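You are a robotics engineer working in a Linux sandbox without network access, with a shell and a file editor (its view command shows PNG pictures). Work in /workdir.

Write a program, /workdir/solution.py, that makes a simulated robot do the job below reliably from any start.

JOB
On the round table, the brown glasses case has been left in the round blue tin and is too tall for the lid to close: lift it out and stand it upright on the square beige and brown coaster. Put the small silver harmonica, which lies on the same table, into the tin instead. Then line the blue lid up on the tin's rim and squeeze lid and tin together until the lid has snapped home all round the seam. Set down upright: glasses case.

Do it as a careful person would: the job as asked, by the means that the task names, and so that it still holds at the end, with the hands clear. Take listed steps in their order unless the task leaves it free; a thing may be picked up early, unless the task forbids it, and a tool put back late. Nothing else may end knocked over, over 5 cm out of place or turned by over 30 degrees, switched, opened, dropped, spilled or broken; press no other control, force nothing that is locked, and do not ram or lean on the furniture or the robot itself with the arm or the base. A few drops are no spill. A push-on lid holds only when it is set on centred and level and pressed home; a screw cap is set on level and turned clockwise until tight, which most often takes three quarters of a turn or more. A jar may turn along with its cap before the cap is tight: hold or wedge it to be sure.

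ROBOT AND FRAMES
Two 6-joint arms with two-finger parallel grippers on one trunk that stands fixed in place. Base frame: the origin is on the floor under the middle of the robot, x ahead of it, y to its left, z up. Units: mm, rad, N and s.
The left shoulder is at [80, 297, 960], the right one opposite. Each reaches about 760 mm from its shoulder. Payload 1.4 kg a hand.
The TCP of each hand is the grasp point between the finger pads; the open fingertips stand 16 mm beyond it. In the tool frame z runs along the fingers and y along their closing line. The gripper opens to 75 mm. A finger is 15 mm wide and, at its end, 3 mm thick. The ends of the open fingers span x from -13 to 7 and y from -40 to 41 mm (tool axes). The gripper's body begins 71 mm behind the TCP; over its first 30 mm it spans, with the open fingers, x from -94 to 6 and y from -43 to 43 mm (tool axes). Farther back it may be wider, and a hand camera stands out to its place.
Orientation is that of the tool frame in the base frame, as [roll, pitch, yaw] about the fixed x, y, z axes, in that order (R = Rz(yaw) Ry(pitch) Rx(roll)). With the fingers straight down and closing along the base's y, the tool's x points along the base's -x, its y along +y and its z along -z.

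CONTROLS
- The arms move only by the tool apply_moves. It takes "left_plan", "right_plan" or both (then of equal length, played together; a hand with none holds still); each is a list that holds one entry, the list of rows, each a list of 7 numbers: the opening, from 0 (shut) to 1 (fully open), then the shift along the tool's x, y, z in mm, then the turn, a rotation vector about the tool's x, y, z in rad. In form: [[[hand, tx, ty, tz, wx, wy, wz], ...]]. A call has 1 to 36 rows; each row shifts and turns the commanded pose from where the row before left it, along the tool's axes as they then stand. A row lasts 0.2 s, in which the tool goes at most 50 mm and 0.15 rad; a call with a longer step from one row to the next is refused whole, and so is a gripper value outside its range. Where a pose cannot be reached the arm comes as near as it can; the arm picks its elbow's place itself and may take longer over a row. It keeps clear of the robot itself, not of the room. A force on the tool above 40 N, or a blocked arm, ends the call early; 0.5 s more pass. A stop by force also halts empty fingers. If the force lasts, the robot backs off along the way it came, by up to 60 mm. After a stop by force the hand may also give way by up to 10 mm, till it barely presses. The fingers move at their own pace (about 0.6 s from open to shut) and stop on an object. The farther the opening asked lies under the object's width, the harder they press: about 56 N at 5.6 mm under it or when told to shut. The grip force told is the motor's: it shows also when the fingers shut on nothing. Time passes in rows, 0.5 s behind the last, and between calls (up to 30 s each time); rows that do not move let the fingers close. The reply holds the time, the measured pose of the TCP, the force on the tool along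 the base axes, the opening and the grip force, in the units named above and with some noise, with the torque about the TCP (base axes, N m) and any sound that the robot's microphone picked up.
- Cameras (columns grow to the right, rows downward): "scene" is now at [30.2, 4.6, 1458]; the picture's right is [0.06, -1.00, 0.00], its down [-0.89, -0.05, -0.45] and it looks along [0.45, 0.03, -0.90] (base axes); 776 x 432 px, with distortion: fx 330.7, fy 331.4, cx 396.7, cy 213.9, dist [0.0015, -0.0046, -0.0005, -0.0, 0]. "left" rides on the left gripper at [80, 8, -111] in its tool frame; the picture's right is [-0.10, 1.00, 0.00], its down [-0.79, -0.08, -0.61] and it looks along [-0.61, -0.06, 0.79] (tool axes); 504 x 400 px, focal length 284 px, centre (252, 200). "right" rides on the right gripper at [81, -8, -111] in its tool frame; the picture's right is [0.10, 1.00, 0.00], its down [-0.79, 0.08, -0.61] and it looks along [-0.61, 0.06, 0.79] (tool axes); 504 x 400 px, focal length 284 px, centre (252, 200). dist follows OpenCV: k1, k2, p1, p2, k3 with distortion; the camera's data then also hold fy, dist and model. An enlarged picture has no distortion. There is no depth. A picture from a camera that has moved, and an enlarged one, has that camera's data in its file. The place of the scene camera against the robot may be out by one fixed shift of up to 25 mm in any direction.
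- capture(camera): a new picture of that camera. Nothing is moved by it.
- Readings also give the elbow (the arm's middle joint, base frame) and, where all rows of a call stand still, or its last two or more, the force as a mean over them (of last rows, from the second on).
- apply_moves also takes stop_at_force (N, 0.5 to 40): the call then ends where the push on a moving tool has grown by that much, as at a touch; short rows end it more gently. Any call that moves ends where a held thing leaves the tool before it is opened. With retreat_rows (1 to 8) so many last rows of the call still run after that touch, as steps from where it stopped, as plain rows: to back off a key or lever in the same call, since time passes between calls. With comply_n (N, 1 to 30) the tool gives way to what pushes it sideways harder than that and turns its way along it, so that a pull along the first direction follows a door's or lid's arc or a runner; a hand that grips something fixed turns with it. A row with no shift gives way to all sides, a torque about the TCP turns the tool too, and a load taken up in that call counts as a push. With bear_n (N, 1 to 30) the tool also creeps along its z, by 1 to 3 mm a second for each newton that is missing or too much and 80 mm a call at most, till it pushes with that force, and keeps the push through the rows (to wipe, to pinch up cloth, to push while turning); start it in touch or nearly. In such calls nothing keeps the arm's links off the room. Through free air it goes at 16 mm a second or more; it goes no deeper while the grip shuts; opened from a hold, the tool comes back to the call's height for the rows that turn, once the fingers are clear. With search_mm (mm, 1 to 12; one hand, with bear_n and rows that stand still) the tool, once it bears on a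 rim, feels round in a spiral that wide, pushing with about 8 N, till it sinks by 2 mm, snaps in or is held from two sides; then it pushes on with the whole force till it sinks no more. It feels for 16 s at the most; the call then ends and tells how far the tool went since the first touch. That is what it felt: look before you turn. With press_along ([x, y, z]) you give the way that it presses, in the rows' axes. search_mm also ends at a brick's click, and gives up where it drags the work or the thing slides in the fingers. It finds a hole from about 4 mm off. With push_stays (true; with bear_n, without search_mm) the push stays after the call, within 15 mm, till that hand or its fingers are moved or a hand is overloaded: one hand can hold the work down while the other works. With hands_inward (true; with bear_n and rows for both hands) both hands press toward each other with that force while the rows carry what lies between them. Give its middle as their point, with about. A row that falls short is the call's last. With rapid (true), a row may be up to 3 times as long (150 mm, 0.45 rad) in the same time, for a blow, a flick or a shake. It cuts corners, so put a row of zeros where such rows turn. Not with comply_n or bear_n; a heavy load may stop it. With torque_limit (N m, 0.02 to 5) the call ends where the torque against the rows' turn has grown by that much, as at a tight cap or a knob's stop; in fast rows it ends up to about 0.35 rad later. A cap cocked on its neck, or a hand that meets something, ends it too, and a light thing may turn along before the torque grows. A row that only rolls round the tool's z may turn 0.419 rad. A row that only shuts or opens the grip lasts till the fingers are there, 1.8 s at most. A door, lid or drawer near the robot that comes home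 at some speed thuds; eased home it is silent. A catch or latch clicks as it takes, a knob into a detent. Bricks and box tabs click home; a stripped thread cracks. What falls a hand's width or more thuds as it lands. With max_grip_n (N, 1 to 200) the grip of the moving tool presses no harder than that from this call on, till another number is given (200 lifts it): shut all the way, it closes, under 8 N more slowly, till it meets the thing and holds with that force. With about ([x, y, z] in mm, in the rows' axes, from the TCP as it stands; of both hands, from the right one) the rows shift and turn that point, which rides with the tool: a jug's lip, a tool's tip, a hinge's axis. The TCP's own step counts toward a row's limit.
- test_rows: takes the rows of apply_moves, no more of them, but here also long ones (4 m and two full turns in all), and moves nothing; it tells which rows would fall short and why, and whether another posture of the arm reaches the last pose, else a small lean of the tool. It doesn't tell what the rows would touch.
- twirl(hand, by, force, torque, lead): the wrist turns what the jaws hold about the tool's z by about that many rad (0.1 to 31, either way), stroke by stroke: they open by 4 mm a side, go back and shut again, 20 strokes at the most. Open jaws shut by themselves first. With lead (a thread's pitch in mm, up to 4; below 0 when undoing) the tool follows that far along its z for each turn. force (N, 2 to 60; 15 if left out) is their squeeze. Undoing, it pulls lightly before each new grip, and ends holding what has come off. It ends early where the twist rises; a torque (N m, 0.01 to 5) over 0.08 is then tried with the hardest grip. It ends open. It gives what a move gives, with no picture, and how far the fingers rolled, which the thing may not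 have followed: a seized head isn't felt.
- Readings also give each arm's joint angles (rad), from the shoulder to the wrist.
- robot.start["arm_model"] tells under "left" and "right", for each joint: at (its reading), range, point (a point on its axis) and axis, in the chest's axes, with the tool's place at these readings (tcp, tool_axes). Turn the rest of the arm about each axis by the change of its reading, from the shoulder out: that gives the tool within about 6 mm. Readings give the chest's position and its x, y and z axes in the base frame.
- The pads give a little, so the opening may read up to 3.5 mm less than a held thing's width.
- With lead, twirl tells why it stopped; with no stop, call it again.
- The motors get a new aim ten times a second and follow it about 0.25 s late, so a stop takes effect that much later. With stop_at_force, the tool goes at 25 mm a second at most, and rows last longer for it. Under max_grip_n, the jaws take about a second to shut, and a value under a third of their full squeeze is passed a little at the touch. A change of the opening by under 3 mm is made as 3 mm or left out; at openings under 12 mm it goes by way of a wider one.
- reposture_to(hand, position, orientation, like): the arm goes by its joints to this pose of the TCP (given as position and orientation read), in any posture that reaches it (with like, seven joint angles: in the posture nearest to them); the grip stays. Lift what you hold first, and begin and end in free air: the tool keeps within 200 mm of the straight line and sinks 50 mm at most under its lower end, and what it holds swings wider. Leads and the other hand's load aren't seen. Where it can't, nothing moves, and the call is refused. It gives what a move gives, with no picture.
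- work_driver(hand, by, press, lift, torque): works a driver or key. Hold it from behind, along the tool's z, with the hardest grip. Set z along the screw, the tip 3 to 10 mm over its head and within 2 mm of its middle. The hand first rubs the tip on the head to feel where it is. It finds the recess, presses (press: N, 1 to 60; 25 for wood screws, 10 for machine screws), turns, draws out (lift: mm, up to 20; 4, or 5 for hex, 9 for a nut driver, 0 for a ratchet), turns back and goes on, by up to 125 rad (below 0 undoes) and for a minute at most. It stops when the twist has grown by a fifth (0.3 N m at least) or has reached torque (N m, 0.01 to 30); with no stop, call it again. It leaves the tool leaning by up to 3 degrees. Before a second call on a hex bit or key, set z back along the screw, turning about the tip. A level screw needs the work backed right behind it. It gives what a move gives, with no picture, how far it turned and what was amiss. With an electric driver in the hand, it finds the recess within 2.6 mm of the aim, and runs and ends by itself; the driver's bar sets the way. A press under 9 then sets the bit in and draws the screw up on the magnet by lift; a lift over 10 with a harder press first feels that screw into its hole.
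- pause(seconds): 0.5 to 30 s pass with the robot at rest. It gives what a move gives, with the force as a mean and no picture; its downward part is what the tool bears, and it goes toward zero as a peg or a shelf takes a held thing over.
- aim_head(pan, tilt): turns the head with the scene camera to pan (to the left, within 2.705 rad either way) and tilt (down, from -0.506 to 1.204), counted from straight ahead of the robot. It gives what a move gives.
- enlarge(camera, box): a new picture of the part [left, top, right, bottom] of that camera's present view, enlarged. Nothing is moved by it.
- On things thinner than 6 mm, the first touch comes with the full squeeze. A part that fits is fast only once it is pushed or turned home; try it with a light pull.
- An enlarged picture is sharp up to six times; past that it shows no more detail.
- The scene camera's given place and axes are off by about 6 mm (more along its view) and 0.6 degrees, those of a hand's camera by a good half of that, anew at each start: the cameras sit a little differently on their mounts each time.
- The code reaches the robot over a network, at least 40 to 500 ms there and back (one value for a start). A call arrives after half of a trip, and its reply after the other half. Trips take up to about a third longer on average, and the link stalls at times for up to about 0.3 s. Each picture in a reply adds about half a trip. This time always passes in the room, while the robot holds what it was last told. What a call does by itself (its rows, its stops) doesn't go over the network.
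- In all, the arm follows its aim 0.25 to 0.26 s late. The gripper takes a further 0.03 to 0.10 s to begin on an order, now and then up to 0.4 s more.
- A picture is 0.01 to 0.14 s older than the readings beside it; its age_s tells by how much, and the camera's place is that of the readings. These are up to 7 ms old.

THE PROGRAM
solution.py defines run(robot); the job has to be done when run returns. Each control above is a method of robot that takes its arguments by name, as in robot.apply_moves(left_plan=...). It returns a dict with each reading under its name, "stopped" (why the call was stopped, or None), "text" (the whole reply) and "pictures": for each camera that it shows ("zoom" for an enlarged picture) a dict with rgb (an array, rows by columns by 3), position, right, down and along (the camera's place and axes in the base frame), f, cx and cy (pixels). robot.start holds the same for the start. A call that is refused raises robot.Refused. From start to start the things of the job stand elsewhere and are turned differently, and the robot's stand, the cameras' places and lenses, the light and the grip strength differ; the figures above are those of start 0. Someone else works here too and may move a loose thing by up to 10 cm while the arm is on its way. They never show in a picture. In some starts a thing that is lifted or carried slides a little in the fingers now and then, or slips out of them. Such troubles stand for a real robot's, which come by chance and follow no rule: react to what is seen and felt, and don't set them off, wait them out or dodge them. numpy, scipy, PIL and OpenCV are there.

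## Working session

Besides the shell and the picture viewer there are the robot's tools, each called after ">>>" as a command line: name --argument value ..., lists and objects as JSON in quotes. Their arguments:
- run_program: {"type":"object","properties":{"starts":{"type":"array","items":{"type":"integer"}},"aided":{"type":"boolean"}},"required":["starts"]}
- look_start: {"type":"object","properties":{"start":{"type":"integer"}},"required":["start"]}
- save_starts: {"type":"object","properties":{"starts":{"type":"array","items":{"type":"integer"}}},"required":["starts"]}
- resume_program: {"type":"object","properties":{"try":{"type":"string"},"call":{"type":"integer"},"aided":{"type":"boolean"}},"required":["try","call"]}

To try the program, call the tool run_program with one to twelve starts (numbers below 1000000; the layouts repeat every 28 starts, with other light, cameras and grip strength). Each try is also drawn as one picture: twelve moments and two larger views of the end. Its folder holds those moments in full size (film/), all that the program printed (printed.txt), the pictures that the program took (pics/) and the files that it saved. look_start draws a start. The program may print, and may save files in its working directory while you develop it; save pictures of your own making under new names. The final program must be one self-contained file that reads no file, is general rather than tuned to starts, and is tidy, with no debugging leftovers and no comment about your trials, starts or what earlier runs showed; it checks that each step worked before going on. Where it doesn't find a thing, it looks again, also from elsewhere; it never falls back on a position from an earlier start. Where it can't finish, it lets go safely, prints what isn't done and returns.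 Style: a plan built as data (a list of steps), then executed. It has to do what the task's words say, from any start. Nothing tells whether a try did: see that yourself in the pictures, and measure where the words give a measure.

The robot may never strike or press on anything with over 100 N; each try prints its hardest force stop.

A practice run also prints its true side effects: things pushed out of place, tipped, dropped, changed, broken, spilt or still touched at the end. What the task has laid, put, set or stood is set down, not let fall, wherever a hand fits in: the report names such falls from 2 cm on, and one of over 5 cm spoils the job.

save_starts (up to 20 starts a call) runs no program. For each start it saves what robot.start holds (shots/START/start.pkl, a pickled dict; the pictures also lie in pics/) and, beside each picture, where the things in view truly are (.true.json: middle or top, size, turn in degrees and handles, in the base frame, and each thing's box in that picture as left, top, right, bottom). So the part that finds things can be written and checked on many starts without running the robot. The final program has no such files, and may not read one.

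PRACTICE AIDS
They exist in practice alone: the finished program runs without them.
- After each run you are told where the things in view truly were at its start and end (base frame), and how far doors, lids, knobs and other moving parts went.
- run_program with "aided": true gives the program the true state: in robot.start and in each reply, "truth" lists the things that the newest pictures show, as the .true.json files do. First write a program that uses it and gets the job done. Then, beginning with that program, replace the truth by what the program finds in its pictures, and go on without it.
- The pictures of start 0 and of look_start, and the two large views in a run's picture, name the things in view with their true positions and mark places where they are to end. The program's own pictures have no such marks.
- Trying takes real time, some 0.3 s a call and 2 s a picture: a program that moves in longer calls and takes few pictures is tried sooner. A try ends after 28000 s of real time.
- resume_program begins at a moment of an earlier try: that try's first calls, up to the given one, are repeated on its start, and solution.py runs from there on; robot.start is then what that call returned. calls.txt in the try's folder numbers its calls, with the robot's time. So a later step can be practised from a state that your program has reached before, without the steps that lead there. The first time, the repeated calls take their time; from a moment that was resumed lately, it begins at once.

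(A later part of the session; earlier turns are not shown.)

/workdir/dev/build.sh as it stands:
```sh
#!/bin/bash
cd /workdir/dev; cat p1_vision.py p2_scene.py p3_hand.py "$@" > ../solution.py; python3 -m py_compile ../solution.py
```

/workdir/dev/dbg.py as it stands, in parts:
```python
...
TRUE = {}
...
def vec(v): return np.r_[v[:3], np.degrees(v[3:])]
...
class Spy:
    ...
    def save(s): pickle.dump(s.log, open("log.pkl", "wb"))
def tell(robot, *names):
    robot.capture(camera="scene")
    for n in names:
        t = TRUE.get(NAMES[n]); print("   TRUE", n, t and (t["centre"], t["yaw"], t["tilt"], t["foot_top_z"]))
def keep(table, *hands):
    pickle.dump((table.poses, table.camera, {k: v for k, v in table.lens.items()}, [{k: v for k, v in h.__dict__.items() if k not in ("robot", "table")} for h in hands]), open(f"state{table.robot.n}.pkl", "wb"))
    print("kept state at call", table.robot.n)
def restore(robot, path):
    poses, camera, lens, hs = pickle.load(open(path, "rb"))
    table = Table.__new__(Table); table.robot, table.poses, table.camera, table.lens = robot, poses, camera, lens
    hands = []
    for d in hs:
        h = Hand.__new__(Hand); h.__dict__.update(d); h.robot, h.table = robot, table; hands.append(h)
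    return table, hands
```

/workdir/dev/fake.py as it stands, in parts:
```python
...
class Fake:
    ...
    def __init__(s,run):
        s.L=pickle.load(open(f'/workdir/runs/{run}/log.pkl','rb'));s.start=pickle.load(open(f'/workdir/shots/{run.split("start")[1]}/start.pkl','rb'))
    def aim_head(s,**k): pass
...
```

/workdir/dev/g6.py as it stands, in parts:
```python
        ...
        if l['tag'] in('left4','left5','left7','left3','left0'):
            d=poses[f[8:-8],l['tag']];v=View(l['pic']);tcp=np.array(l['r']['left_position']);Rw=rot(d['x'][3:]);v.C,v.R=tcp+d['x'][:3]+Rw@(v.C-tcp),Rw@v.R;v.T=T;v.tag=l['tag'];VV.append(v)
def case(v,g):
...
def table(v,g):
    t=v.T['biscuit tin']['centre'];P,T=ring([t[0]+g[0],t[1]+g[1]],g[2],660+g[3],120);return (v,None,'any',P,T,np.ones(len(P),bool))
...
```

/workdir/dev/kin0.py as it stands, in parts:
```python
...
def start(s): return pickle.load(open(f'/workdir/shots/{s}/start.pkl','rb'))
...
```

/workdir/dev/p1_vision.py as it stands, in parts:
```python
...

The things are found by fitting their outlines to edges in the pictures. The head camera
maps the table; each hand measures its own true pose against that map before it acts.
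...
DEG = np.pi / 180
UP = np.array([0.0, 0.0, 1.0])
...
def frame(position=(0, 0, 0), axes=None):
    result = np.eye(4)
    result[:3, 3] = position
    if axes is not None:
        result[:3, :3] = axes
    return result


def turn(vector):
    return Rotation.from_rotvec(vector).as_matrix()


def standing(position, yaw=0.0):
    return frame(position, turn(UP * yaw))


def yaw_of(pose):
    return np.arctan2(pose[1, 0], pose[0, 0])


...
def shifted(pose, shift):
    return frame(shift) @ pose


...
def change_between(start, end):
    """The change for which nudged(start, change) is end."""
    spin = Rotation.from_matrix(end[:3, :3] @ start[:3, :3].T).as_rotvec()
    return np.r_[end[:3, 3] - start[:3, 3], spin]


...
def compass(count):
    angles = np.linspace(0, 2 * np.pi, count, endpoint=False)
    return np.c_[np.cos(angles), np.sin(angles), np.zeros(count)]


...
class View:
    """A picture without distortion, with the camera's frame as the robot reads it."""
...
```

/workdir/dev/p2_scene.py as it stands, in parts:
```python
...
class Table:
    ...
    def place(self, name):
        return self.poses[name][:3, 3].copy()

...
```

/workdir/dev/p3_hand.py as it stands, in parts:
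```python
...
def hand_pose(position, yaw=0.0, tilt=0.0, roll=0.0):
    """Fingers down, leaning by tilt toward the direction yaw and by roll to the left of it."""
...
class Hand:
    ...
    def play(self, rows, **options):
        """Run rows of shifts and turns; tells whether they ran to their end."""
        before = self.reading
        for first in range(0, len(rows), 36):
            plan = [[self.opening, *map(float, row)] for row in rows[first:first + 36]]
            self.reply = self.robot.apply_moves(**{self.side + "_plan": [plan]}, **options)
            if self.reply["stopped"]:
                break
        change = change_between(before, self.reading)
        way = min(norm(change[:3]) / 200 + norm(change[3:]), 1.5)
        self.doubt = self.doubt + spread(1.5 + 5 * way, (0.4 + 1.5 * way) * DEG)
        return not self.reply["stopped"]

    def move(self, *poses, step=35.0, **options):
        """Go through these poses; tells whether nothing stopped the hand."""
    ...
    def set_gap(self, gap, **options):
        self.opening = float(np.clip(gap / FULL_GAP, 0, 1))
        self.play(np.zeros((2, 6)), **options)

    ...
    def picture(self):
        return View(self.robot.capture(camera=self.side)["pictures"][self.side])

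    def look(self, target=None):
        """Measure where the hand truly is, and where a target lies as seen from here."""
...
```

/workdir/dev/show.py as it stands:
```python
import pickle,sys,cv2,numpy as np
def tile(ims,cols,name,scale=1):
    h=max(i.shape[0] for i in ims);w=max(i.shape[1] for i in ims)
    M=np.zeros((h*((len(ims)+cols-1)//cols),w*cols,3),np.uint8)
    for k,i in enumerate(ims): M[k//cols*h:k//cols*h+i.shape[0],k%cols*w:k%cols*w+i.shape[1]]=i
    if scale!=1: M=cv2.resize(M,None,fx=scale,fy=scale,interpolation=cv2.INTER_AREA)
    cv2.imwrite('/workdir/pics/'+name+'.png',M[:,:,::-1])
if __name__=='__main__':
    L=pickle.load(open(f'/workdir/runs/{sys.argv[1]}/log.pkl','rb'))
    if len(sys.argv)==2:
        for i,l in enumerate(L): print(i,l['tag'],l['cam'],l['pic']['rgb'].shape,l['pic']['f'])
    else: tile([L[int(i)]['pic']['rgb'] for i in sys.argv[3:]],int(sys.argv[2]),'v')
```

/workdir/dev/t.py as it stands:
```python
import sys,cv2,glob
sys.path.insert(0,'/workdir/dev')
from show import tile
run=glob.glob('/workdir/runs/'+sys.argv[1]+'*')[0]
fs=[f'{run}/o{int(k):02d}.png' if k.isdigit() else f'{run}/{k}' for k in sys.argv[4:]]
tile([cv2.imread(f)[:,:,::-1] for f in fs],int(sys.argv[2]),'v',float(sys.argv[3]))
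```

View /workdir/pics/v.png

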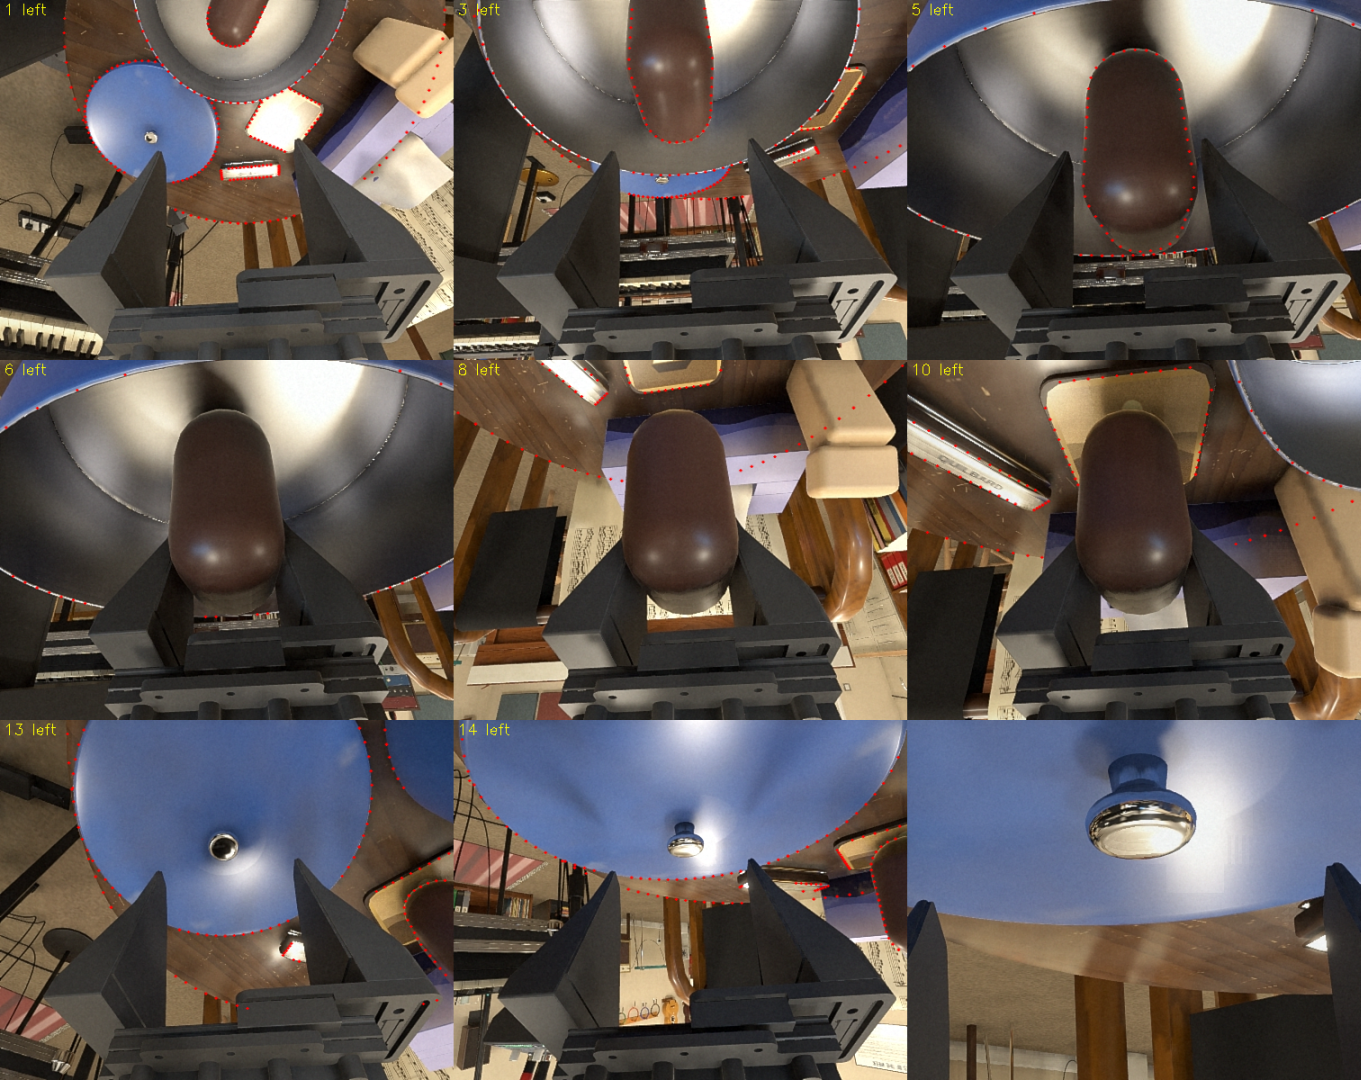

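```bash
cd /workdir/dev; cat > a1.py <<'E'
exec(open('p1_vision.py').read())
import pickle,sys,glob
np.set_printoptions(precision=1,suppress=True,linewidth=170)
run=glob.glob('/workdir/runs/'+sys.argv[1]+'*')[0]
L=pickle.load(open(run+'/log.pkl','rb'));st=pickle.load(open(f'/workdir/shots/{run.split("start")[1]}/start.pkl','rb'))
def rd(r): return frame(r['left_position'],Rotation.from_euler('xyz',r['left_orientation']).as_matrix())
M=inv(rd(st))@View(st['pictures']['left']).camera;cmd=rd(st);last=st
for i,(n,k,r,T) in enumerate(L,1):
    if n=='apply_moves':
        last=r
        if 'left_plan' in k:
            for row in k['left_plan'][0]: cmd=cmd@frame(row[1:4],turn(row[4:]))
            c=change_between(cmd,rd(r));print(i,'read-cmd',c[:3],np.degrees(c[3:]),'cmd',cmd[:3,3],r['left_contact_force'])
    if n=='capture' and k['camera']=='left':
        c=change_between(rd(last),View(r['pictures']['left']).camera@inv(M));print(i,'      pic-read',c[:3],np.degrees(c[3:]),r['pictures']['left'].get('age_s'))
print(L[-3][2]['text'])
E
python3 a1.py 006
```

```text
2 read-cmd [ 1.8  0.6 -1.2] [0.1 0.5 0.1] cmd [ 250.  420. 1020.] [5.1, 0.3, 2.9]
13 read-cmd [-1.2 -1.   0.9] [-0.1 -0.4  0.2] cmd [449.1 216.9 921.5] [-8.8, 4.1, -3.0]
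15       pic-read [ 0.  -0.5 -0.1] [-0.1 -0.   0. ] 0.033
16 read-cmd [ 0.6 -0.4  4.2] [ 0.4 -0.3 -0.3] cmd [432.5 280.7 795.4] [-5.2, -2.1, 0.4]
17       pic-read [-0.6 -0.2  0.5] [-0.1  0.1  0.1] 0.025
18 read-cmd [2.6 0.1 5.4] [ 0.4 -0.5 -0.4] cmd [430.3 280.2 788.3] [4.1, -0.9, 1.2]
19       pic-read [-1.2 -0.5 -0. ] [-0.2  0.   0.1] 0.041
20 read-cmd [ 2.2 -0.4  4.2] [ 0.2 -0.4 -0.1] cmd [428.3 279.2 717.4] [-2.1, 0.0, 3.5]
21       pic-read [-0.6 -0.3  0.4] [-0.1  0.1  0.1] 0.027
22 read-cmd [-0.1  0.4  0.2] [-0.2 -0.   0.4] cmd [426.9 278.4 718.6] [1.3, 0.0, 0.4]
23       pic-read [-0.6 -0.6  0.9] [-0.2  0.1  0. ] 0.043
24 read-cmd [0.1 0.8 0.1] [-0.  -0.1  0.1] cmd [426.9 278.4 718.6] [2.2, -0.4, -0.2]
25       pic-read [-0.3 -0.5  0.5] [-0.1  0.1  0.1] 0.032
27 read-cmd [-3.5  1.  -7.9] [-0.1  1.1  0.1] cmd [427.2 278.3 848.6] [4.2, 0.4, -3.3]
28       pic-read [-0.7 -0.2  0.5] [-0.1  0.1  0.1] 0.047
30 read-cmd [-3.5  2.4 -0.9] [-0.   0.2 -0.5] cmd [567.6 165.3 860.2] [-7.7, 3.2, -1.5]
31       pic-read [-0.1  0.   0.2] [-0.1  0.1  0. ] 0.032
32 read-cmd [-2.   1.3  3.7] [-0.2 -0.2 -0.3] cmd [569.6 161.8 753.7] [3.2, -1.0, 0.1]
33       pic-read [-0.2  0.2  0.3] [-0.1  0.1  0. ] 0.034
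35 read-cmd [-3.2  2.2  0.6] [-0.   0.5 -0.3] cmd [566.3 162.4 731.6] [-1.5, -0.2, 1.2]
36       pic-read [0.1 0.9 0.4] [-0.1  0.   0.1] 0.037
38 read-cmd [-2.7  1.7  1.7] [-0.   0.4 -0.3] cmd [566.3 162.4 727.6] [-3.0, 1.7, 2.1]
40 read-cmd [-3.2  1.8  1.6] [-0.   0.5 -0.3] cmd [566.3 162.4 723.6] [-6.4, 3.1, 2.1]
42 read-cmd [-1.8  1.1  3.5] [-0.1  0.1 -0.3] cmd [566.4 162.4 719.6] [-1.4, 1.2, 2.3]
44 read-cmd [-1.1  1.1  6.9] [-0.1 -0.1 -0.2] cmd [566.4 162.4 715.6] [-4.2, 1.1, 4.2]
46 read-cmd [-0.4  1.1 10.5] [-0.1 -0.2 -0.2] cmd [566.4 162.4 711.6] [-5.7, 1.9, 4.4]
48 read-cmd [ 0.   1.9 11.3] [-0.1 -0.3 -0.2] cmd [566.4 162.4 711.6] [-1.1, 0.5, 0.2]
50 read-cmd [ -4.6   2.  -10.7] [ 0.2  1.1 -0.3] cmd [567.  162.2 811.6] [3.7, -0.7, -3.5]
51       pic-read [-0.3 -0.   0.2] [-0.1  0.1  0.1] 0.018
53 read-cmd [-0.3  2.1 -0.6] [-0.2 -0.2  0.1] cmd [395.2  64.6 801.9] [4.6, -3.1, -0.9]
54       pic-read [-0.3 -0.2  0.1] [-0.1  0.   0.1] 0.023
55 read-cmd [1.6 0.6 4.8] [ 0.  -0.9  0.6] cmd [390.   63.2 732.5] [-2.8, 1.9, 1.0]
56       pic-read [-0.1 -0.2  0.2] [-0.1  0.1  0. ] 0.026
57 read-cmd [-3.  2. -5.] [ 0.6  0.7 -0.1] cmd [387.7  63.2 726.9] [2.2, -1.7, -4.4]
58       pic-read [-0.4 -0.3  1. ] [-0.1  0.  -0. ] 0.038
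time_s: 44.2
left_position: [384.7, 65.2, 721.9]
left_orientation: [-3.135, 0.686, 2.507]
left_contact_force: [2.2, -1.7, -4.4]
left_moment: [0.05, 0.0, 0.05]
left_finger_gap: 74.6
left_grasp_force: 0.0
left_joint angles: [0.621, 0.667, 0.0, 2.311, -0.52, 1.555, -0.012]
left_elbow: [209.0, 194.0, 1168.0]
right_position: [251.7, -282.2, 979.8]
right_orientation: [-3.138, 0.0, 3.141]
right_contact_force: [1.0, 0.7, -0.4]
right_moment: [-0.06, -0.03, -0.09]
right_finger_gap: 75.0
right_grasp_force: 0.0
right_joint angles: [0.077, -0.134, 0.0, 1.951, 1.326, 1.574, 0.077]
right_elbow: [44.0, -300.9, 1222.0]
left joints allow a turn about the tool's z of: [2.094, -2.094]
chest position: [-0.2, 0.0, 959.9]
chest axes: [[1.0, 0.0, 0.0], [0.0, 1.0, 0.0], [0.0, 0.0, 1.0]]
head pan, tilt: [0.248, 1.049]
```

```bash
cd /workdir/dev; cat > e4.py <<'E'
def run(robot):
    robot = Spy(robot)
    try: go(robot)
    finally: robot.save()
def go(robot):
    table, (L, R) = restore(robot, "/workdir/runs/006_start1/state59.pkl")
    def g(): return hand_pose(table.place("lid") + 38 * UP, -30 * DEG)
    L.move(shifted(g(), 60 * UP)); L.move(shifted(g(), 25 * UP)); L.look("lid")
    L.move(shifted(g(), 10 * UP));L.move(g()); L.look("lid")
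    L.set_gap(0, max_grip_n=200)
    L.look("lid"); tell(robot, "lid")
    L.load, L.grip = "lid", inv(L.pose) @ table.poses.pop("lid")
    print("grip", vec(change_between(inv(g0:=hand_pose(38*UP,0)), L.grip)))
    L.move(shifted(L.pose, 140 * UP), step=25); L.look(); tell(robot, "lid")
    def put(h): return standing(table.place("tin") + h * UP, yaw_of(L.pose @ L.grip)) @ inv(L.grip)
    L.move(put(130), step=25); L.look(); tell(robot, "lid")
    L.move(put(105)); L.look(); tell(robot, "lid")
    table.picture(table.place("tin") + 70 * UP, 130)
    L.move(put(92)); L.look(); tell(robot, "lid")
    table.picture(table.place("tin") + 70 * UP, 130)
    keep(table, L, R)
    for h in (86, 80, 74, 68):
        L.move(put(h)); tell(robot, "lid")
    table.picture(table.place("tin") + 70 * UP, 130)
    keep(table, L, R)
    for n in (5, 10, 15, 20, 30):
        L.play(np.zeros((8, 6)), bear_n=n); tell(robot, "lid", "tin")
    table.picture(table.place("tin") + 70 * UP, 130)
    L.set_gap(75); L.move(shifted(L.pose, 100 * UP)); tell(robot, "lid", "tin")
E
./build.sh dbg.py e4.py
```

```text
(no output)
```

>>> resume_program --try "006_start1" --call 59 --aided true

```text
start 1: the program ran to its end; ended at 79 s after 46 calls; force stops 0; side effects: none; picture: runs/007_start1/film.png
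truly, at the start (base frame, mm): glasses case middle [430.0, 280.0, 709.0], turned 90.0 degrees; coaster middle [565.0, 170.0, 662.0], turned 90.0 degrees; harmonica middle [561.0, 68.0, 670.0], turned 32.0 degrees; biscuit tin top [430.0, 280.0, 664.0], turned 90.0 degrees; biscuit tin middle [430.0, 280.0, 702.0], turned 90.0 degrees; lid middle [390.0, 70.0, 677.0], turned 90.0 degrees; controller piano seventh d key middle [290.0, 569.0, 758.0], slid to -0.0 (shut 0.0, open 10.0); controller piano seventh e key middle [316.0, 571.0, 758.0], slid to -0.0 (shut 0.0, open 10.0); controller piano seventh f key middle [335.0, 571.0, 758.0], slid to -0.0 (shut 0.0, open 10.0); controller piano seventh c key middle [264.0, 566.0, 758.0], slid to -0.0 (shut 0.0, open 10.0); controller piano sixth b key middle [246.0, 564.0, 758.0], slid to -0.0 (shut 0.0, open 10.0); controller piano seventh g key middle [360.0, 574.0, 758.0], slid to -0.0 (shut 0.0, open 10.0); controller piano sixth a key middle [220.0, 561.0, 758.0], slid to -0.0 (shut 0.0, open 10.0); controller piano seventh a key middle [385.0, 576.0, 758.0], slid to -0.0 (shut 0.0, open 10.0); controller piano seventh d sharp key middle [301.0, 604.0, 770.0], slid to -0.0 (shut 0.0, open 10.0); controller piano sixth g key middle [195.0, 559.0, 758.0], slid to -0.0 (shut 0.0, open 10.0)
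truly, at the end (base frame, mm): glasses case middle [566.0, 168.0, 710.0], turned -180.0 degrees; coaster middle [565.0, 170.0, 662.0], turned 90.0 degrees; harmonica middle [561.0, 68.0, 670.0], turned 32.0 degrees; biscuit tin middle [430.0, 280.0, 702.0], turned 90.0 degrees; lid middle [430.0, 280.0, 749.0], turned 90.0 degrees; stand magnifier middle [620.0, 310.0, 733.0], turned 82.0 degrees; mixer power switch middle [504.0, -296.0, 888.0], turned to 46.0 degrees (shut 0.0, open 46.0); mixer keys level knob middle [498.0, -373.0, 896.0], turned to 162.0 degrees (shut 0.0, open 270.0); mixer main knob middle [521.0, -334.0, 896.0], turned to 162.0 degrees (shut 0.0, open 270.0); controller piano seventh g key middle [360.0, 574.0, 758.0], slid to -0.0 (shut 0.0, open 10.0); mixer mic plug middle [505.0, -433.0, 945.0], turned 60.0 degrees; mixer spare plug middle [520.0, -407.0, 945.0], turned 60.0 degrees; controller piano seventh f key middle [335.0, 571.0, 758.0], slid to -0.0 (shut 0.0, open 10.0); controller piano seventh e key middle [316.0, 571.0, 758.0], slid to -0.0 (shut 0.0, open 10.0); mixer keys plug middle [538.0, -381.0, 938.0], turned 60.0 degrees; tissue middle [705.0, 196.0, 740.0], its own corners [[687.0, 140.0, 687.0], [702.0, 246.0, 684.0], [756.0, 238.0, 773.0], [677.0, 173.0, 799.0]], 32% lying open
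truly, parts that move: controller piano seventh d key slides from 0 (shut) to 10 (open) mm: -0 at the start, -0 to -0 on the way, -0 at the end; controller piano seventh e key slides from 0 (shut) to 10 (open) mm: -0 at the start, -0 to -0 on the way, -0 at the end; controller piano seventh f key slides from 0 (shut) to 10 (open) mm: -0 at the start, -0 to -0 on the way, -0 at the end; controller piano seventh c key slides from 0 (shut) to 10 (open) mm: -0 at the start, -0 to -0 on the way, -0 at the end; controller piano sixth b key slides from 0 (shut) to 10 (open) mm: -0 at the start, -0 to -0 on the way, -0 at the end; controller piano seventh g key slides from 0 (shut) to 10 (open) mm: -0 at the start, -0 to -0 on the way, -0 at the end; controller piano sixth a key slides from 0 (shut) to 10 (open) mm: -0 at the start, -0 to -0 on the way, -0 at the end; controller piano seventh a key slides from 0 (shut) to 10 (open) mm: -0 at the start, -0 to -0 on the way, -0 at the end
51.6 270.9 849.3 -30.5  -0.1  -1.3] err [22.  -1.4 16.7 -1.1  0.8  0.3] sd [4.6 4.6 2.  0.4 0.6 1.5] tab16/25 cas5/6
   TRUE lid ([431.0, 272.0, 812.0], 90.0, 1, [794.0, 830.0])
  c16 t58 l p [433.5 278.5 813.9] F [ 0.2 -0.7  0.9] gap 19.9 55.3  
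 look#6 left at [455.4 276.3 831.2 -30.7   1.9  -0.1] err [21.9 -2.2 17.3 -1.3  0.8  0. ] sd [4.4 4.7 2.  0.4 0.5 1.6] tab14/22 cas6/6
   TRUE lid ([435.0, 277.0, 794.0], 90.0, 2, [773.0, 815.0])
  c20 t59 l p [425.2 281.4 786.4] F [ 1.9 -0.3  0.7] gap 19.9 55.7  
 look#7 left at [447.6 277.6 803.4 -30.4  -0.8  -0.2] err [22.4 -3.8 17.  -1.3  0.7  0.5] sd [4.9 3.9 1.9 0.4 0.5 1.5] tab23/30 cas2/6
   TRUE lid ([426.0, 281.0, 766.0], 90.0, 1, [747.0, 786.0])
kept state at call 23
  c24 t60 l p [426.5 281.4 784.6] F [-0.7 -0.5  0.9] gap 20.0 56.1  
   TRUE lid ([427.0, 281.0, 765.0], 90.0, 1, [746.0, 783.0])
  c26 t61 l p [427.5 281.7 779.2] F [ 0.1 -0.9  0.3] gap 19.9 56.3  
   TRUE lid ([429.0, 281.0, 759.0], 90.0, 1, [740.0, 778.0])
  c28 t62 l p [428.  281.5 770.5] F [ 0.8 -0.7  1.8] gap 19.9 56.3  
   TRUE lid ([430.0, 281.0, 751.0], 90.0, 1, [732.0, 770.0])
  c30 t63 l p [427.7 281.4 769.1] F [-5.5 -0.6  3.1] gap 20.0 56.1  
   TRUE lid ([430.0, 280.0, 749.0], 90.0, 0, [731.0, 767.0])
kept state at call 32
  c33 t66 l p [428.8 281.2 767.1] F [-2.   0.   5.3] gap 20.1 55.1  ['heard: snap']
   TRUE lid ([430.0, 280.0, 748.0], 90.0, 0, [731.0, 765.0])
   TRUE tin ([430.0, 280.0, 702.0], 90.0, 0, [660.0, 745.0])
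  c35 t68 l p [429.1 281.2 766.2] F [-3.3  0.1 10.2] gap 20.1 55.7  
   TRUE lid ([430.0, 280.0, 748.0], 90.0, 0, [731.0, 765.0])
   TRUE tin ([430.0, 280.0, 702.0], 90.0, 0, [660.0, 745.0])
  c37 t70 l p [429.1 281.4 765.7] F [-5.6 -0.4 14.4] gap 20.1 56.0  
   TRUE lid ([430.0, 280.0, 748.0], 90.0, 0, [731.0, 765.0])
   TRUE tin ([430.0, 280.0, 702.0], 90.0, 0, [660.0, 745.0])
  c39 t72 l p [429.  281.6 764.9] F [-5.  -1.9 19.2] gap 20.1 55.7  
   TRUE lid ([430.0, 280.0, 748.0], 90.0, 0, [731.0, 765.0])
   TRUE tin ([430.0, 280.0, 702.0], 90.0, 0, [660.0, 745.0])
  c41 t75 l p [429.2 281.6 763.7] F [-6.4 -2.2 27.3] gap 20.2 56.2  
   TRUE lid ([430.0, 280.0, 748.0], 90.0, 0, [731.0, 765.0])
   TRUE tin ([430.0, 280.0, 702.0], 90.0, 0, [660.0, 745.0])
  c44 t77 l p [428.5 280.6 768.5] F [ 0.8 -0.1 -0.3] gap 75.0 0.0  
  c45 t79 l p [416.6 285.9 800.8] F [ 0.2 -1.2 -3.2] gap 75.0 0.0  
   TRUE lid ([430.0, 280.0, 749.0], 90.0, 0, [732.0, 766.0])
   TRUE tin ([430.0, 280.0, 702.0], 90.0, 0, [660.0, 745.0])
```

```bash
cd /workdir/runs/007_start1; head -22 printed.txt | cut -c1-200; ls pics | grep png | tr '\n' ' '; Z=$(ls pics | grep zoom.png | tail -4 | sed 's|^|pics/|'); python3 /workdir/dev/t.py 007 2 0.8 $Z; cp /workdir/pics/v.png /workdir/pics/w.png; python3 /workdir/dev/t.py 007 3 0.8 2 3 7
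```

```text
  c1 t47 l p [392.5  62.  772.4] F [-5.8  2.9  1.4] gap 74.6 0.0  
  c2 t48 l p [390.1  65.1 730.2] F [-3.3  1.7  1.8] gap 74.6 0.1  
 look#1 left at [410.9  66.  746.9 -28.3  -0.7   0.4] err [20.8  0.9 16.7  0.5  1.1  0.9] sd [1.3 1.4 0.2 0.4 0.3 0.4] har11/11 tab13/15 tin8/8 coa6/8 cas8/13 lid41/41
  c4 t49 l p [395.3  63.4 711.6] F [-6.7  2.4  3.3] gap 74.6 0.0  
  c5 t50 l p [389.4  67.3 699.3] F [ 1.  -0.9  1.8] gap 74.6 0.0  
 look#2 left at [410.8  68.6 716.  -29.7  -0.5   0.2] err [21.4  1.3 16.7  0.7  1.3  1.2] sd [1.3 1.2 0.2 0.3 0.3 0.4] har2/9 tab5/8 tin8/8 coa5/5 cas5/9 lid40/40
  c7 t52 l p [388.3  67.  698. ] F [-2.8  2.5  1.7] gap 20.0 55.7  
 look#3 left at [409.6  67.9 714.4 -29.8  -0.3  -0.1] err [21.3  0.9 16.4  0.5  1.2  1. ] sd [1.2 1.  0.2 0.3 0.3 0.4] har4/4 tab9/12 tin9/9 coa16/16 cas8/14 lid38/38
   TRUE lid ([390.0, 71.0, 677.0], 90.0, 0, [660.0, 694.0])
grip [ -1.5   0.8  -1.8  -0.   -0.4 -29.8]
  c10 t54 l p [385.1  71.  821.2] F [ 3.6 -3.  -4.3] gap 19.9 56.0  
 look#4 left at [405.   72.6 835.6 -30.5  -1.3  -0.4] err [19.9  1.6 14.4 -0.   0.7  0.3] sd [2.7 2.4 2.6 0.6 0.4 0.6] tab9/10 tin4/4 coa8/8 cas27/29
   TRUE lid ([386.0, 74.0, 799.0], 90.0, 2, [779.0, 820.0])
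  c13 t57 l p [429.6 272.3 832.6] F [-1.  -0.9 -2.1] gap 20.0 56.5  
 look#5 left at [451.6 270.9 849.3 -30.5  -0.1  -1.3] err [22.  -1.4 16.7 -1.1  0.8  0.3] sd [4.6 4.6 2.  0.4 0.6 1.5] tab16/25 cas5/6
   TRUE lid ([431.0, 272.0, 812.0], 90.0, 1, [794.0, 830.0])
  c16 t58 l p [433.5 278.5 813.9] F [ 0.2 -0.7  0.9] gap 19.9 55.3  
 look#6 left at [455.4 276.3 831.2 -30.7   1.9  -0.1] err [21.9 -2.2 17.3 -1.3  0.8  0. ] sd [4.4 4.7 2.  0.4 0.5 1.6] tab14/22 cas6/6
   TRUE lid ([435.0, 277.0, 794.0], 90.0, 2, [773.0, 815.0])
  c20 t59 l p [425.2 281.4 786.4] F [ 1.9 -0.3  0.7] gap 19.9 55.7  
 look#7 left at [447.6 277.6 803.4 -30.4  -0.8  -0.2] err [22.4 -3.8 17.  -1.3  0.7  0.5] sd [4.9 3.9 1.9 0.4 0.5 1.5] tab23/30 cas2/6
   TRUE lid ([426.0, 281.0, 766.0], 90.0, 1, [747.0, 786.0])
067_zoom.png 071_left.png 074_left.png 076_left.png 077_scene.png 079_left.png 080_scene.png 082_left.png 083_scene.png 085_left.png 086_scene.png 087_zoom.png 089_left.png 090_scene.png 091_zoom.png 093_scene.png 095_scene.png 097_scene.png 099_scene.png 100_zoom.png 102_scene.png 104_scene.png 106_scene.png 108_scene.png 110_scene.png 111_zoom.png 114_scene.png 
```

View /workdir/pics/w.png

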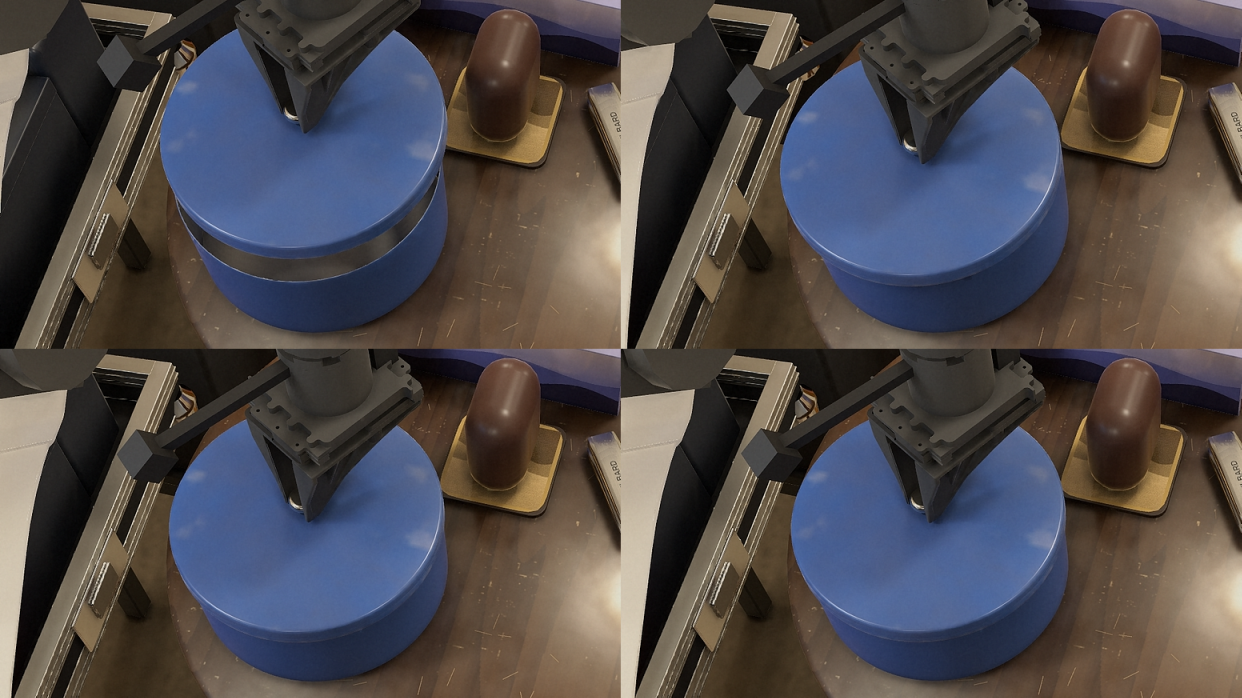

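View /workdir/pics/v.png

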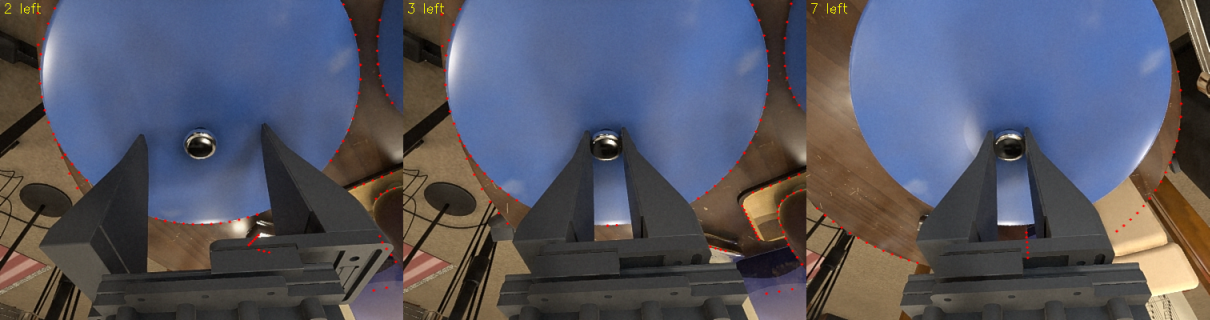

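```bash
cd /workdir/dev; tail -4 ../runs/007_start1/calls.txt | cut -c1-150; sed -n '80,84p' ../runs/007_start1/calls.txt | cut -c1-100
cat > e5.py <<'E'
def run(robot):
    robot = Spy(robot)
    try: go(robot)
    finally: robot.save()
def go(robot):
    table, (L, R) = restore(robot, "/workdir/runs/007_start1/state32.pkl")
    L.reply = robot.start; L.load = None; L.opening = 0
    top = table.place("tin") + 72 * UP
    robot.loud = False
    for d in compass(6):
        p = top + 86 * d + (14 + 16) * UP
        L.move(hand_pose(p + 40 * UP, -30 * DEG)); L.move(hand_pose(p + 3 * UP, -30 * DEG))
        robot.loud = True
        L.play(np.zeros((8, 6)), bear_n=28); tell(robot, "lid")
        robot.loud = False
        L.move(shifted(L.pose, 110 * UP))
    robot.loud = True
    L.set_gap(75)
    g = hand_pose(top + 38 * UP, -30 * DEG)
    L.move(shifted(g, 60 * UP)); L.move(shifted(g, 20 * UP)); L.move(g); L.set_gap(0)
    for k in range(4):
        L.move(shifted(L.pose, 10 * UP)); tell(robot, "lid", "tin")
E
./build.sh dbg.py e5.py
```

```text
102 75.1 s enlarge
103 77.4 s apply_moves
104 78.6 s apply_moves
105 78.7 s capture
80 59.3 s capture
81 59.6 s capture
82 59.7 s enlarge
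83 60.5 s apply_moves
84 60.6 s capture
```

>>> resume_program --try "007_start1" --call 104 --aided true

```text
start 1: the program ran to its end; ended at 124 s after 43 calls; force stops 0; side effects: biscuit tin/cap is still touched; picture: runs/008_start1/film.png
truly, at the start (base frame, mm): glasses case middle [430.0, 280.0, 709.0], turned 90.0 degrees; coaster middle [565.0, 170.0, 662.0], turned 90.0 degrees; harmonica middle [561.0, 68.0, 670.0], turned 32.0 degrees; biscuit tin top [430.0, 280.0, 664.0], turned 90.0 degrees; biscuit tin middle [430.0, 280.0, 702.0], turned 90.0 degrees; lid middle [390.0, 70.0, 677.0], turned 90.0 degrees; controller piano seventh d key middle [290.0, 569.0, 758.0], slid to -0.0 (shut 0.0, open 10.0); controller piano seventh e key middle [316.0, 571.0, 758.0], slid to -0.0 (shut 0.0, open 10.0); controller piano seventh f key middle [335.0, 571.0, 758.0], slid to -0.0 (shut 0.0, open 10.0); controller piano seventh c key middle [264.0, 566.0, 758.0], slid to -0.0 (shut 0.0, open 10.0); controller piano sixth b key middle [246.0, 564.0, 758.0], slid to -0.0 (shut 0.0, open 10.0); controller piano seventh g key middle [360.0, 574.0, 758.0], slid to -0.0 (shut 0.0, open 10.0); controller piano sixth a key middle [220.0, 561.0, 758.0], slid to -0.0 (shut 0.0, open 10.0); controller piano seventh a key middle [385.0, 576.0, 758.0], slid to -0.0 (shut 0.0, open 10.0); controller piano seventh d sharp key middle [301.0, 604.0, 770.0], slid to -0.0 (shut 0.0, open 10.0); controller piano sixth g key middle [195.0, 559.0, 758.0], slid to -0.0 (shut 0.0, open 10.0)
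truly, at the end (base frame, mm): glasses case middle [566.0, 168.0, 710.0], turned -180.0 degrees; coaster middle [565.0, 170.0, 662.0], turned 90.0 degrees; harmonica middle [561.0, 68.0, 670.0], turned 32.0 degrees; biscuit tin middle [429.0, 280.0, 702.0], turned 90.0 degrees; lid middle [424.0, 281.0, 775.0], turned 90.0 degrees; stand magnifier middle [620.0, 310.0, 733.0], turned 82.0 degrees; mixer power switch middle [504.0, -296.0, 888.0], turned to 46.0 degrees (shut 0.0, open 46.0); mixer gain knob middle [475.0, -413.0, 896.0], turned to 108.0 degrees (shut 0.0, open 270.0); mixer keys level knob middle [498.0, -373.0, 896.0], turned to 162.0 degrees (shut 0.0, open 270.0); mixer main knob middle [521.0, -334.0, 896.0], turned to 162.0 degrees (shut 0.0, open 270.0); mixer mic plug middle [505.0, -433.0, 945.0], turned 60.0 degrees; controller piano seventh g key middle [360.0, 574.0, 758.0], slid to -0.0 (shut 0.0, open 10.0); mixer spare plug middle [520.0, -407.0, 945.0], turned 60.0 degrees; tissue middle [705.0, 196.0, 740.0], its own corners [[687.0, 140.0, 687.0], [702.0, 246.0, 684.0], [756.0, 238.0, 773.0], [677.0, 173.0, 799.0]], 32% lying open; controller piano seventh f key middle [335.0, 571.0, 758.0], slid to -0.0 (shut 0.0, open 10.0); mixer keys plug middle [538.0, -381.0, 938.0], turned 60.0 degrees
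truly, parts that move: controller piano seventh d key slides from 0 (shut) to 10 (open) mm: -0 at the start, -0 to -0 on the way, -0 at the end; controller piano seventh e key slides from 0 (shut) to 10 (open) mm: -0 at the start, -0 to -0 on the way, -0 at the end; controller piano seventh f key slides from 0 (shut) to 10 (open) mm: -0 at the start, -0 to -0 on the way, -0 at the end; controller piano seventh c key slides from 0 (shut) to 10 (open) mm: -0 at the start, -0 to -0 on the way, -0 at the end; controller piano sixth b key slides from 0 (shut) to 10 (open) mm: -0 at the start, -0 to -0 on the way, -0 at the end; controller piano seventh g key slides from 0 (shut) to 10 (open) mm: -0 at the start, -0 to -0 on the way, -0 at the end; controller piano sixth a key slides from 0 (shut) to 10 (open) mm: -0 at the start, -0 to -0 on the way, -0 at the end; controller piano seventh a key slides from 0 (shut) to 10 (open) mm: -0 at the start, -0 to -0 on the way, -0 at the end
  c3 t83 l p [517.3 280.4 761.4] F [-7.9 -0.6 16.1] gap 0.0 43.2  
   TRUE lid ([430.0, 280.0, 749.0], 90.0, 0, [732.0, 766.0])
  c8 t89 l p [476.3 356.1 761.4] F [-8.  -2.  16.4] gap 0.0 43.9  
   TRUE lid ([430.0, 280.0, 749.0], 90.0, 0, [732.0, 766.0])
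  c13 t95 l p [389.2 356.7 761.9] F [-5.2 -1.9 23.5] gap 0.0 43.1  
   TRUE lid ([430.0, 280.0, 749.0], 90.0, 0, [732.0, 766.0])
  c18 t101 l p [345.4 281.5 762.3] F [-3.5 -0.2 24.9] gap 0.0 42.9  
   TRUE lid ([430.0, 280.0, 749.0], 90.0, 0, [732.0, 766.0])
  c23 t107 l p [388.3 206.9 761.6] F [-4.4  0.9 23.2] gap 0.0 43.3  
   TRUE lid ([430.0, 280.0, 749.0], 90.0, 0, [732.0, 766.0])
  c28 t113 l p [470.5 207.  761.8] F [-2.6 -1.1 17.1] gap 0.0 42.7  
   TRUE lid ([430.0, 280.0, 749.0], 90.0, 0, [732.0, 766.0])
  c31 t116 l p [465.6 211.3 821. ] F [-1.7  0.6 -1.6] gap 75.0 0.1  
  c32 t117 l p [429.3 280.9 832.3] F [ 6.1 -1.7  0. ] gap 75.0 0.1  
  c33 t118 l p [432.7 280.7 799.9] F [-1.9 -1.1  1.9] gap 75.0 0.0  
  c34 t119 l p [426.6 281.8 770.3] F [-2.4  0.5  2.2] gap 75.0 0.1  
  c35 t120 l p [427.2 282.1 769.8] F [-1.1  0.1  2.1] gap 20.1 56.2  
  c36 t121 l p [425.8 281.9 770.8] F [-1.   0.4 -4.1] gap 20.1 56.2  ['heard: pop']
   TRUE lid ([429.0, 281.0, 749.0], 90.0, 0, [732.0, 767.0])
   TRUE tin ([430.0, 280.0, 702.0], 90.0, 0, [660.0, 745.0])
  c38 t122 l p [425.4 282.2 777.1] F [ 0.2 -0.6 -4.5] gap 20.1 56.3  
   TRUE lid ([429.0, 280.0, 756.0], 90.0, 0, [738.0, 773.0])
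   TRUE tin ([429.0, 280.0, 702.0], 90.0, 0, [660.0, 745.0])
  c40 t123 l p [422.5 282.6 787.7] F [-0.6 -1.6 -4. ] gap 20.1 55.9  
   TRUE lid ([425.0, 281.0, 766.0], 90.0, 1, [747.0, 786.0])
   TRUE tin ([429.0, 280.0, 702.0], 90.0, 0, [660.0, 745.0])
  c42 t124 l p [421.7 282.6 796.8] F [ 1.  -0.6 -4.4] gap 20.1 55.8  
   TRUE lid ([424.0, 281.0, 775.0], 90.0, 2, [756.0, 795.0])
   TRUE tin ([429.0, 280.0, 702.0], 90.0, 0, [660.0, 745.0])
```

```bash
cd /workdir/dev
cat > e6.py <<'E'
def run(robot):
    robot = Spy(robot)
    try: go(robot)
    finally: robot.save()
def go(robot):
    table, (L, R) = restore(robot, "/workdir/runs/007_start1/state23.pkl")
    robot.loud = False
    def truth():
        robot.capture(camera="scene"); t = TRUE["lid"]; return np.array(t["centre"]) - [430, 280, 677], t["tilt"], t["foot_top_z"][0] - 660, TRUE["biscuit tin"]["centre"][:2]
    for off in ((3, 0), (0, 4), (-6, 0), (0, -8)):
        for k in range(4):
            d = truth()[0]
            L.move(shifted(L.pose, np.r_[off - d[:2], (115, 102, 95, 91)[k] - d[2]]))
        print("off", off, truth())
        for k in range(4):
            L.move(shifted(L.pose, -8 * UP)); print("    ", truth(), L.reply["left_contact_force"])
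        L.play(np.zeros((12, 6)), bear_n=20); print("   pressed", truth(), L.reply["left_contact_force"])
        L.move(shifted(L.pose, 60 * UP))
E
./build.sh dbg.py e6.py
```

```text
(no output)
```

>>> resume_program --try "007_start1" --call 82 --aided true

```text
start 1: the program ran to its end; ended at 106 s after 80 calls; force stops 0; side effects: biscuit tin/cap is still touched; picture: runs/009_start1/film.png
truly, at the start (base frame, mm): glasses case middle [430.0, 280.0, 709.0], turned 90.0 degrees; coaster middle [565.0, 170.0, 662.0], turned 90.0 degrees; harmonica middle [561.0, 68.0, 670.0], turned 32.0 degrees; biscuit tin top [430.0, 280.0, 664.0], turned 90.0 degrees; biscuit tin middle [430.0, 280.0, 702.0], turned 90.0 degrees; lid middle [390.0, 70.0, 677.0], turned 90.0 degrees; controller piano seventh d key middle [290.0, 569.0, 758.0], slid to -0.0 (shut 0.0, open 10.0); controller piano seventh e key middle [316.0, 571.0, 758.0], slid to -0.0 (shut 0.0, open 10.0); controller piano seventh f key middle [335.0, 571.0, 758.0], slid to -0.0 (shut 0.0, open 10.0); controller piano seventh c key middle [264.0, 566.0, 758.0], slid to -0.0 (shut 0.0, open 10.0); controller piano sixth b key middle [246.0, 564.0, 758.0], slid to -0.0 (shut 0.0, open 10.0); controller piano seventh g key middle [360.0, 574.0, 758.0], slid to -0.0 (shut 0.0, open 10.0); controller piano sixth a key middle [220.0, 561.0, 758.0], slid to -0.0 (shut 0.0, open 10.0); controller piano seventh a key middle [385.0, 576.0, 758.0], slid to -0.0 (shut 0.0, open 10.0); controller piano seventh d sharp key middle [301.0, 604.0, 770.0], slid to -0.0 (shut 0.0, open 10.0); controller piano sixth g key middle [195.0, 559.0, 758.0], slid to -0.0 (shut 0.0, open 10.0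)
truly, at the end (base frame, mm): glasses case middle [566.0, 168.0, 710.0], turned -180.0 degrees; coaster middle [565.0, 170.0, 662.0], turned 90.0 degrees; harmonica middle [561.0, 68.0, 670.0], turned 32.0 degrees; biscuit tin middle [426.0, 280.0, 702.0], turned 90.0 degrees; lid middle [428.0, 273.0, 764.0], turned 89.0 degrees; stand magnifier middle [620.0, 310.0, 733.0], turned 82.0 degrees; mixer power switch middle [504.0, -296.0, 888.0], turned to 46.0 degrees (shut 0.0, open 46.0); mixer gain knob middle [475.0, -413.0, 896.0], turned to 108.0 degrees (shut 0.0, open 270.0); mixer keys level knob middle [498.0, -373.0, 896.0], turned to 162.0 degrees (shut 0.0, open 270.0); mixer main knob middle [521.0, -334.0, 896.0], turned to 162.0 degrees (shut 0.0, open 270.0); tissue middle [705.0, 196.0, 740.0], its own corners [[687.0, 140.0, 687.0], [702.0, 246.0, 684.0], [756.0, 238.0, 773.0], [677.0, 173.0, 799.0]], 32% lying open; tissue box middle [700.0, 191.0, 697.0], turned 88.0 degrees; mixer mic plug middle [505.0, -433.0, 945.0], turned 60.0 degrees; mixer spare plug middle [520.0, -407.0, 945.0], turned 60.0 degrees; controller piano seventh b key middle [410.0, 578.0, 758.0], slid to -0.0 (shut 0.0, open 10.0); controller piano seventh a key middle [385.0, 576.0, 758.0], slid to -0.0 (shut 0.0, open 10.0)
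truly, parts that move: controller piano seventh d key slides from 0 (shut) to 10 (open) mm: -0 at the start, -0 to -0 on the way, -0 at the end; controller piano seventh e key slides from 0 (shut) to 10 (open) mm: -0 at the start, -0 to -0 on the way, -0 at the end; controller piano seventh f key slides from 0 (shut) to 10 (open) mm: -0 at the start, -0 to -0 on the way, -0 at the end; controller piano seventh c key slides from 0 (shut) to 10 (open) mm: -0 at the start, -0 to -0 on the way, -0 at the end; controller piano sixth b key slides from 0 (shut) to 10 (open) mm: -0 at the start, -0 to -0 on the way, -0 at the end; controller piano seventh g key slides from 0 (shut) to 10 (open) mm: -0 at the start, -0 to -0 on the way, -0 at the end; controller piano sixth a key slides from 0 (shut) to 10 (open) mm: -0 at the start, -0 to -0 on the way, -0 at the end; controller piano seventh a key slides from 0 (shut) to 10 (open) mm: -0 at the start, -0 to -0 on the way, -0 at the end
off (3, 0) (array([ 2.,  0., 91.]), 1, 89.0, [430.0, 280.0])
     (array([ 3.,  0., 85.]), 1, 83.0, [430.0, 280.0]) [-1.1, -0.1, 0.9]
     (array([ 4.,  0., 82.]), 4, 73.0, [430.0, 280.0]) [-1.0, -0.4, 3.8]
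     (array([ 4.,  0., 79.]), 5, 69.0, [430.0, 280.0]) [-2.0, -0.7, 6.3]
     (array([ 4.,  0., 78.]), 5, 70.0, [430.0, 280.0]) [-3.3, -0.8, 9.0]
   pressed (array([ 4.,  0., 78.]), 5, 70.0, [430.0, 280.0]) [-4.5, 0.2, 19.5]
off (0, 4) (array([-2.,  5., 92.]), 4, 83.0, [429.0, 280.0])
     (array([ 1.,  5., 87.]), 3, 79.0, [429.0, 280.0]) [-1.2, 0.5, 1.4]
     (array([ 1.,  5., 82.]), 3, 75.0, [429.0, 280.0]) [-1.5, 0.5, 2.4]
     (array([ 1.,  5., 81.]), 3, 74.0, [429.0, 280.0]) [-1.0, 0.2, 6.7]
     (array([ 1.,  5., 81.]), 3, 73.0, [429.0, 280.0]) [-1.1, -0.4, 9.2]
   pressed (array([ 1.,  5., 79.]), 5, 67.0, [429.0, 280.0]) [-6.2, 0.1, 20.0]
off (-6, 0) (array([-3.,  1., 93.]), 5, 82.0, [428.0, 281.0])
     (array([-2.,  1., 85.]), 4, 76.0, [428.0, 281.0]) [-0.2, -0.6, 1.3]
     (array([-2.,  2., 77.]), 4, 68.0, [428.0, 281.0]) [0.0, -0.4, 1.2]
     (array([-2.,  2., 76.]), 4, 69.0, [428.0, 281.0]) [-1.5, 0.2, 5.0]
     (array([-1.,  2., 76.]), 3, 69.0, [428.0, 281.0]) [-2.8, 0.6, 8.2]
  c58 t93 l p [426.8 280.9 763.8] F [-5.5 -0.8 18.8] gap 20.0 55.8  ['heard: snap']
   pressed (array([-2.,  1., 71.]), 0, 70.0, [428.0, 281.0]) [-5.5, -0.8, 18.8]
  c60 t94 l p [424.1 281.3 773.9] F [ 0.9 -1.3 -5.6] gap 20.0 56.5  ['heard: pop']
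off (0, -8) (array([-1., -8., 89.]), 2, 86.0, [426.0, 280.0])
     (array([ 1., -8., 87.]), 1, 84.0, [426.0, 280.0]) [-0.7, -0.4, 2.2]
     (array([ 2., -7., 85.]), 0, 84.0, [426.0, 280.0]) [-0.9, 0.1, 4.7]
     (array([ 3., -7., 82.]), 4, 71.0, [426.0, 280.0]) [0.0, -0.3, 7.4]
     (array([ 3., -7., 82.]), 4, 71.0, [426.0, 280.0]) [-0.8, -0.4, 10.2]
   pressed (array([ 3., -7., 80.]), 6, 64.0, [426.0, 280.0]) [-3.4, -0.1, 18.9]
```

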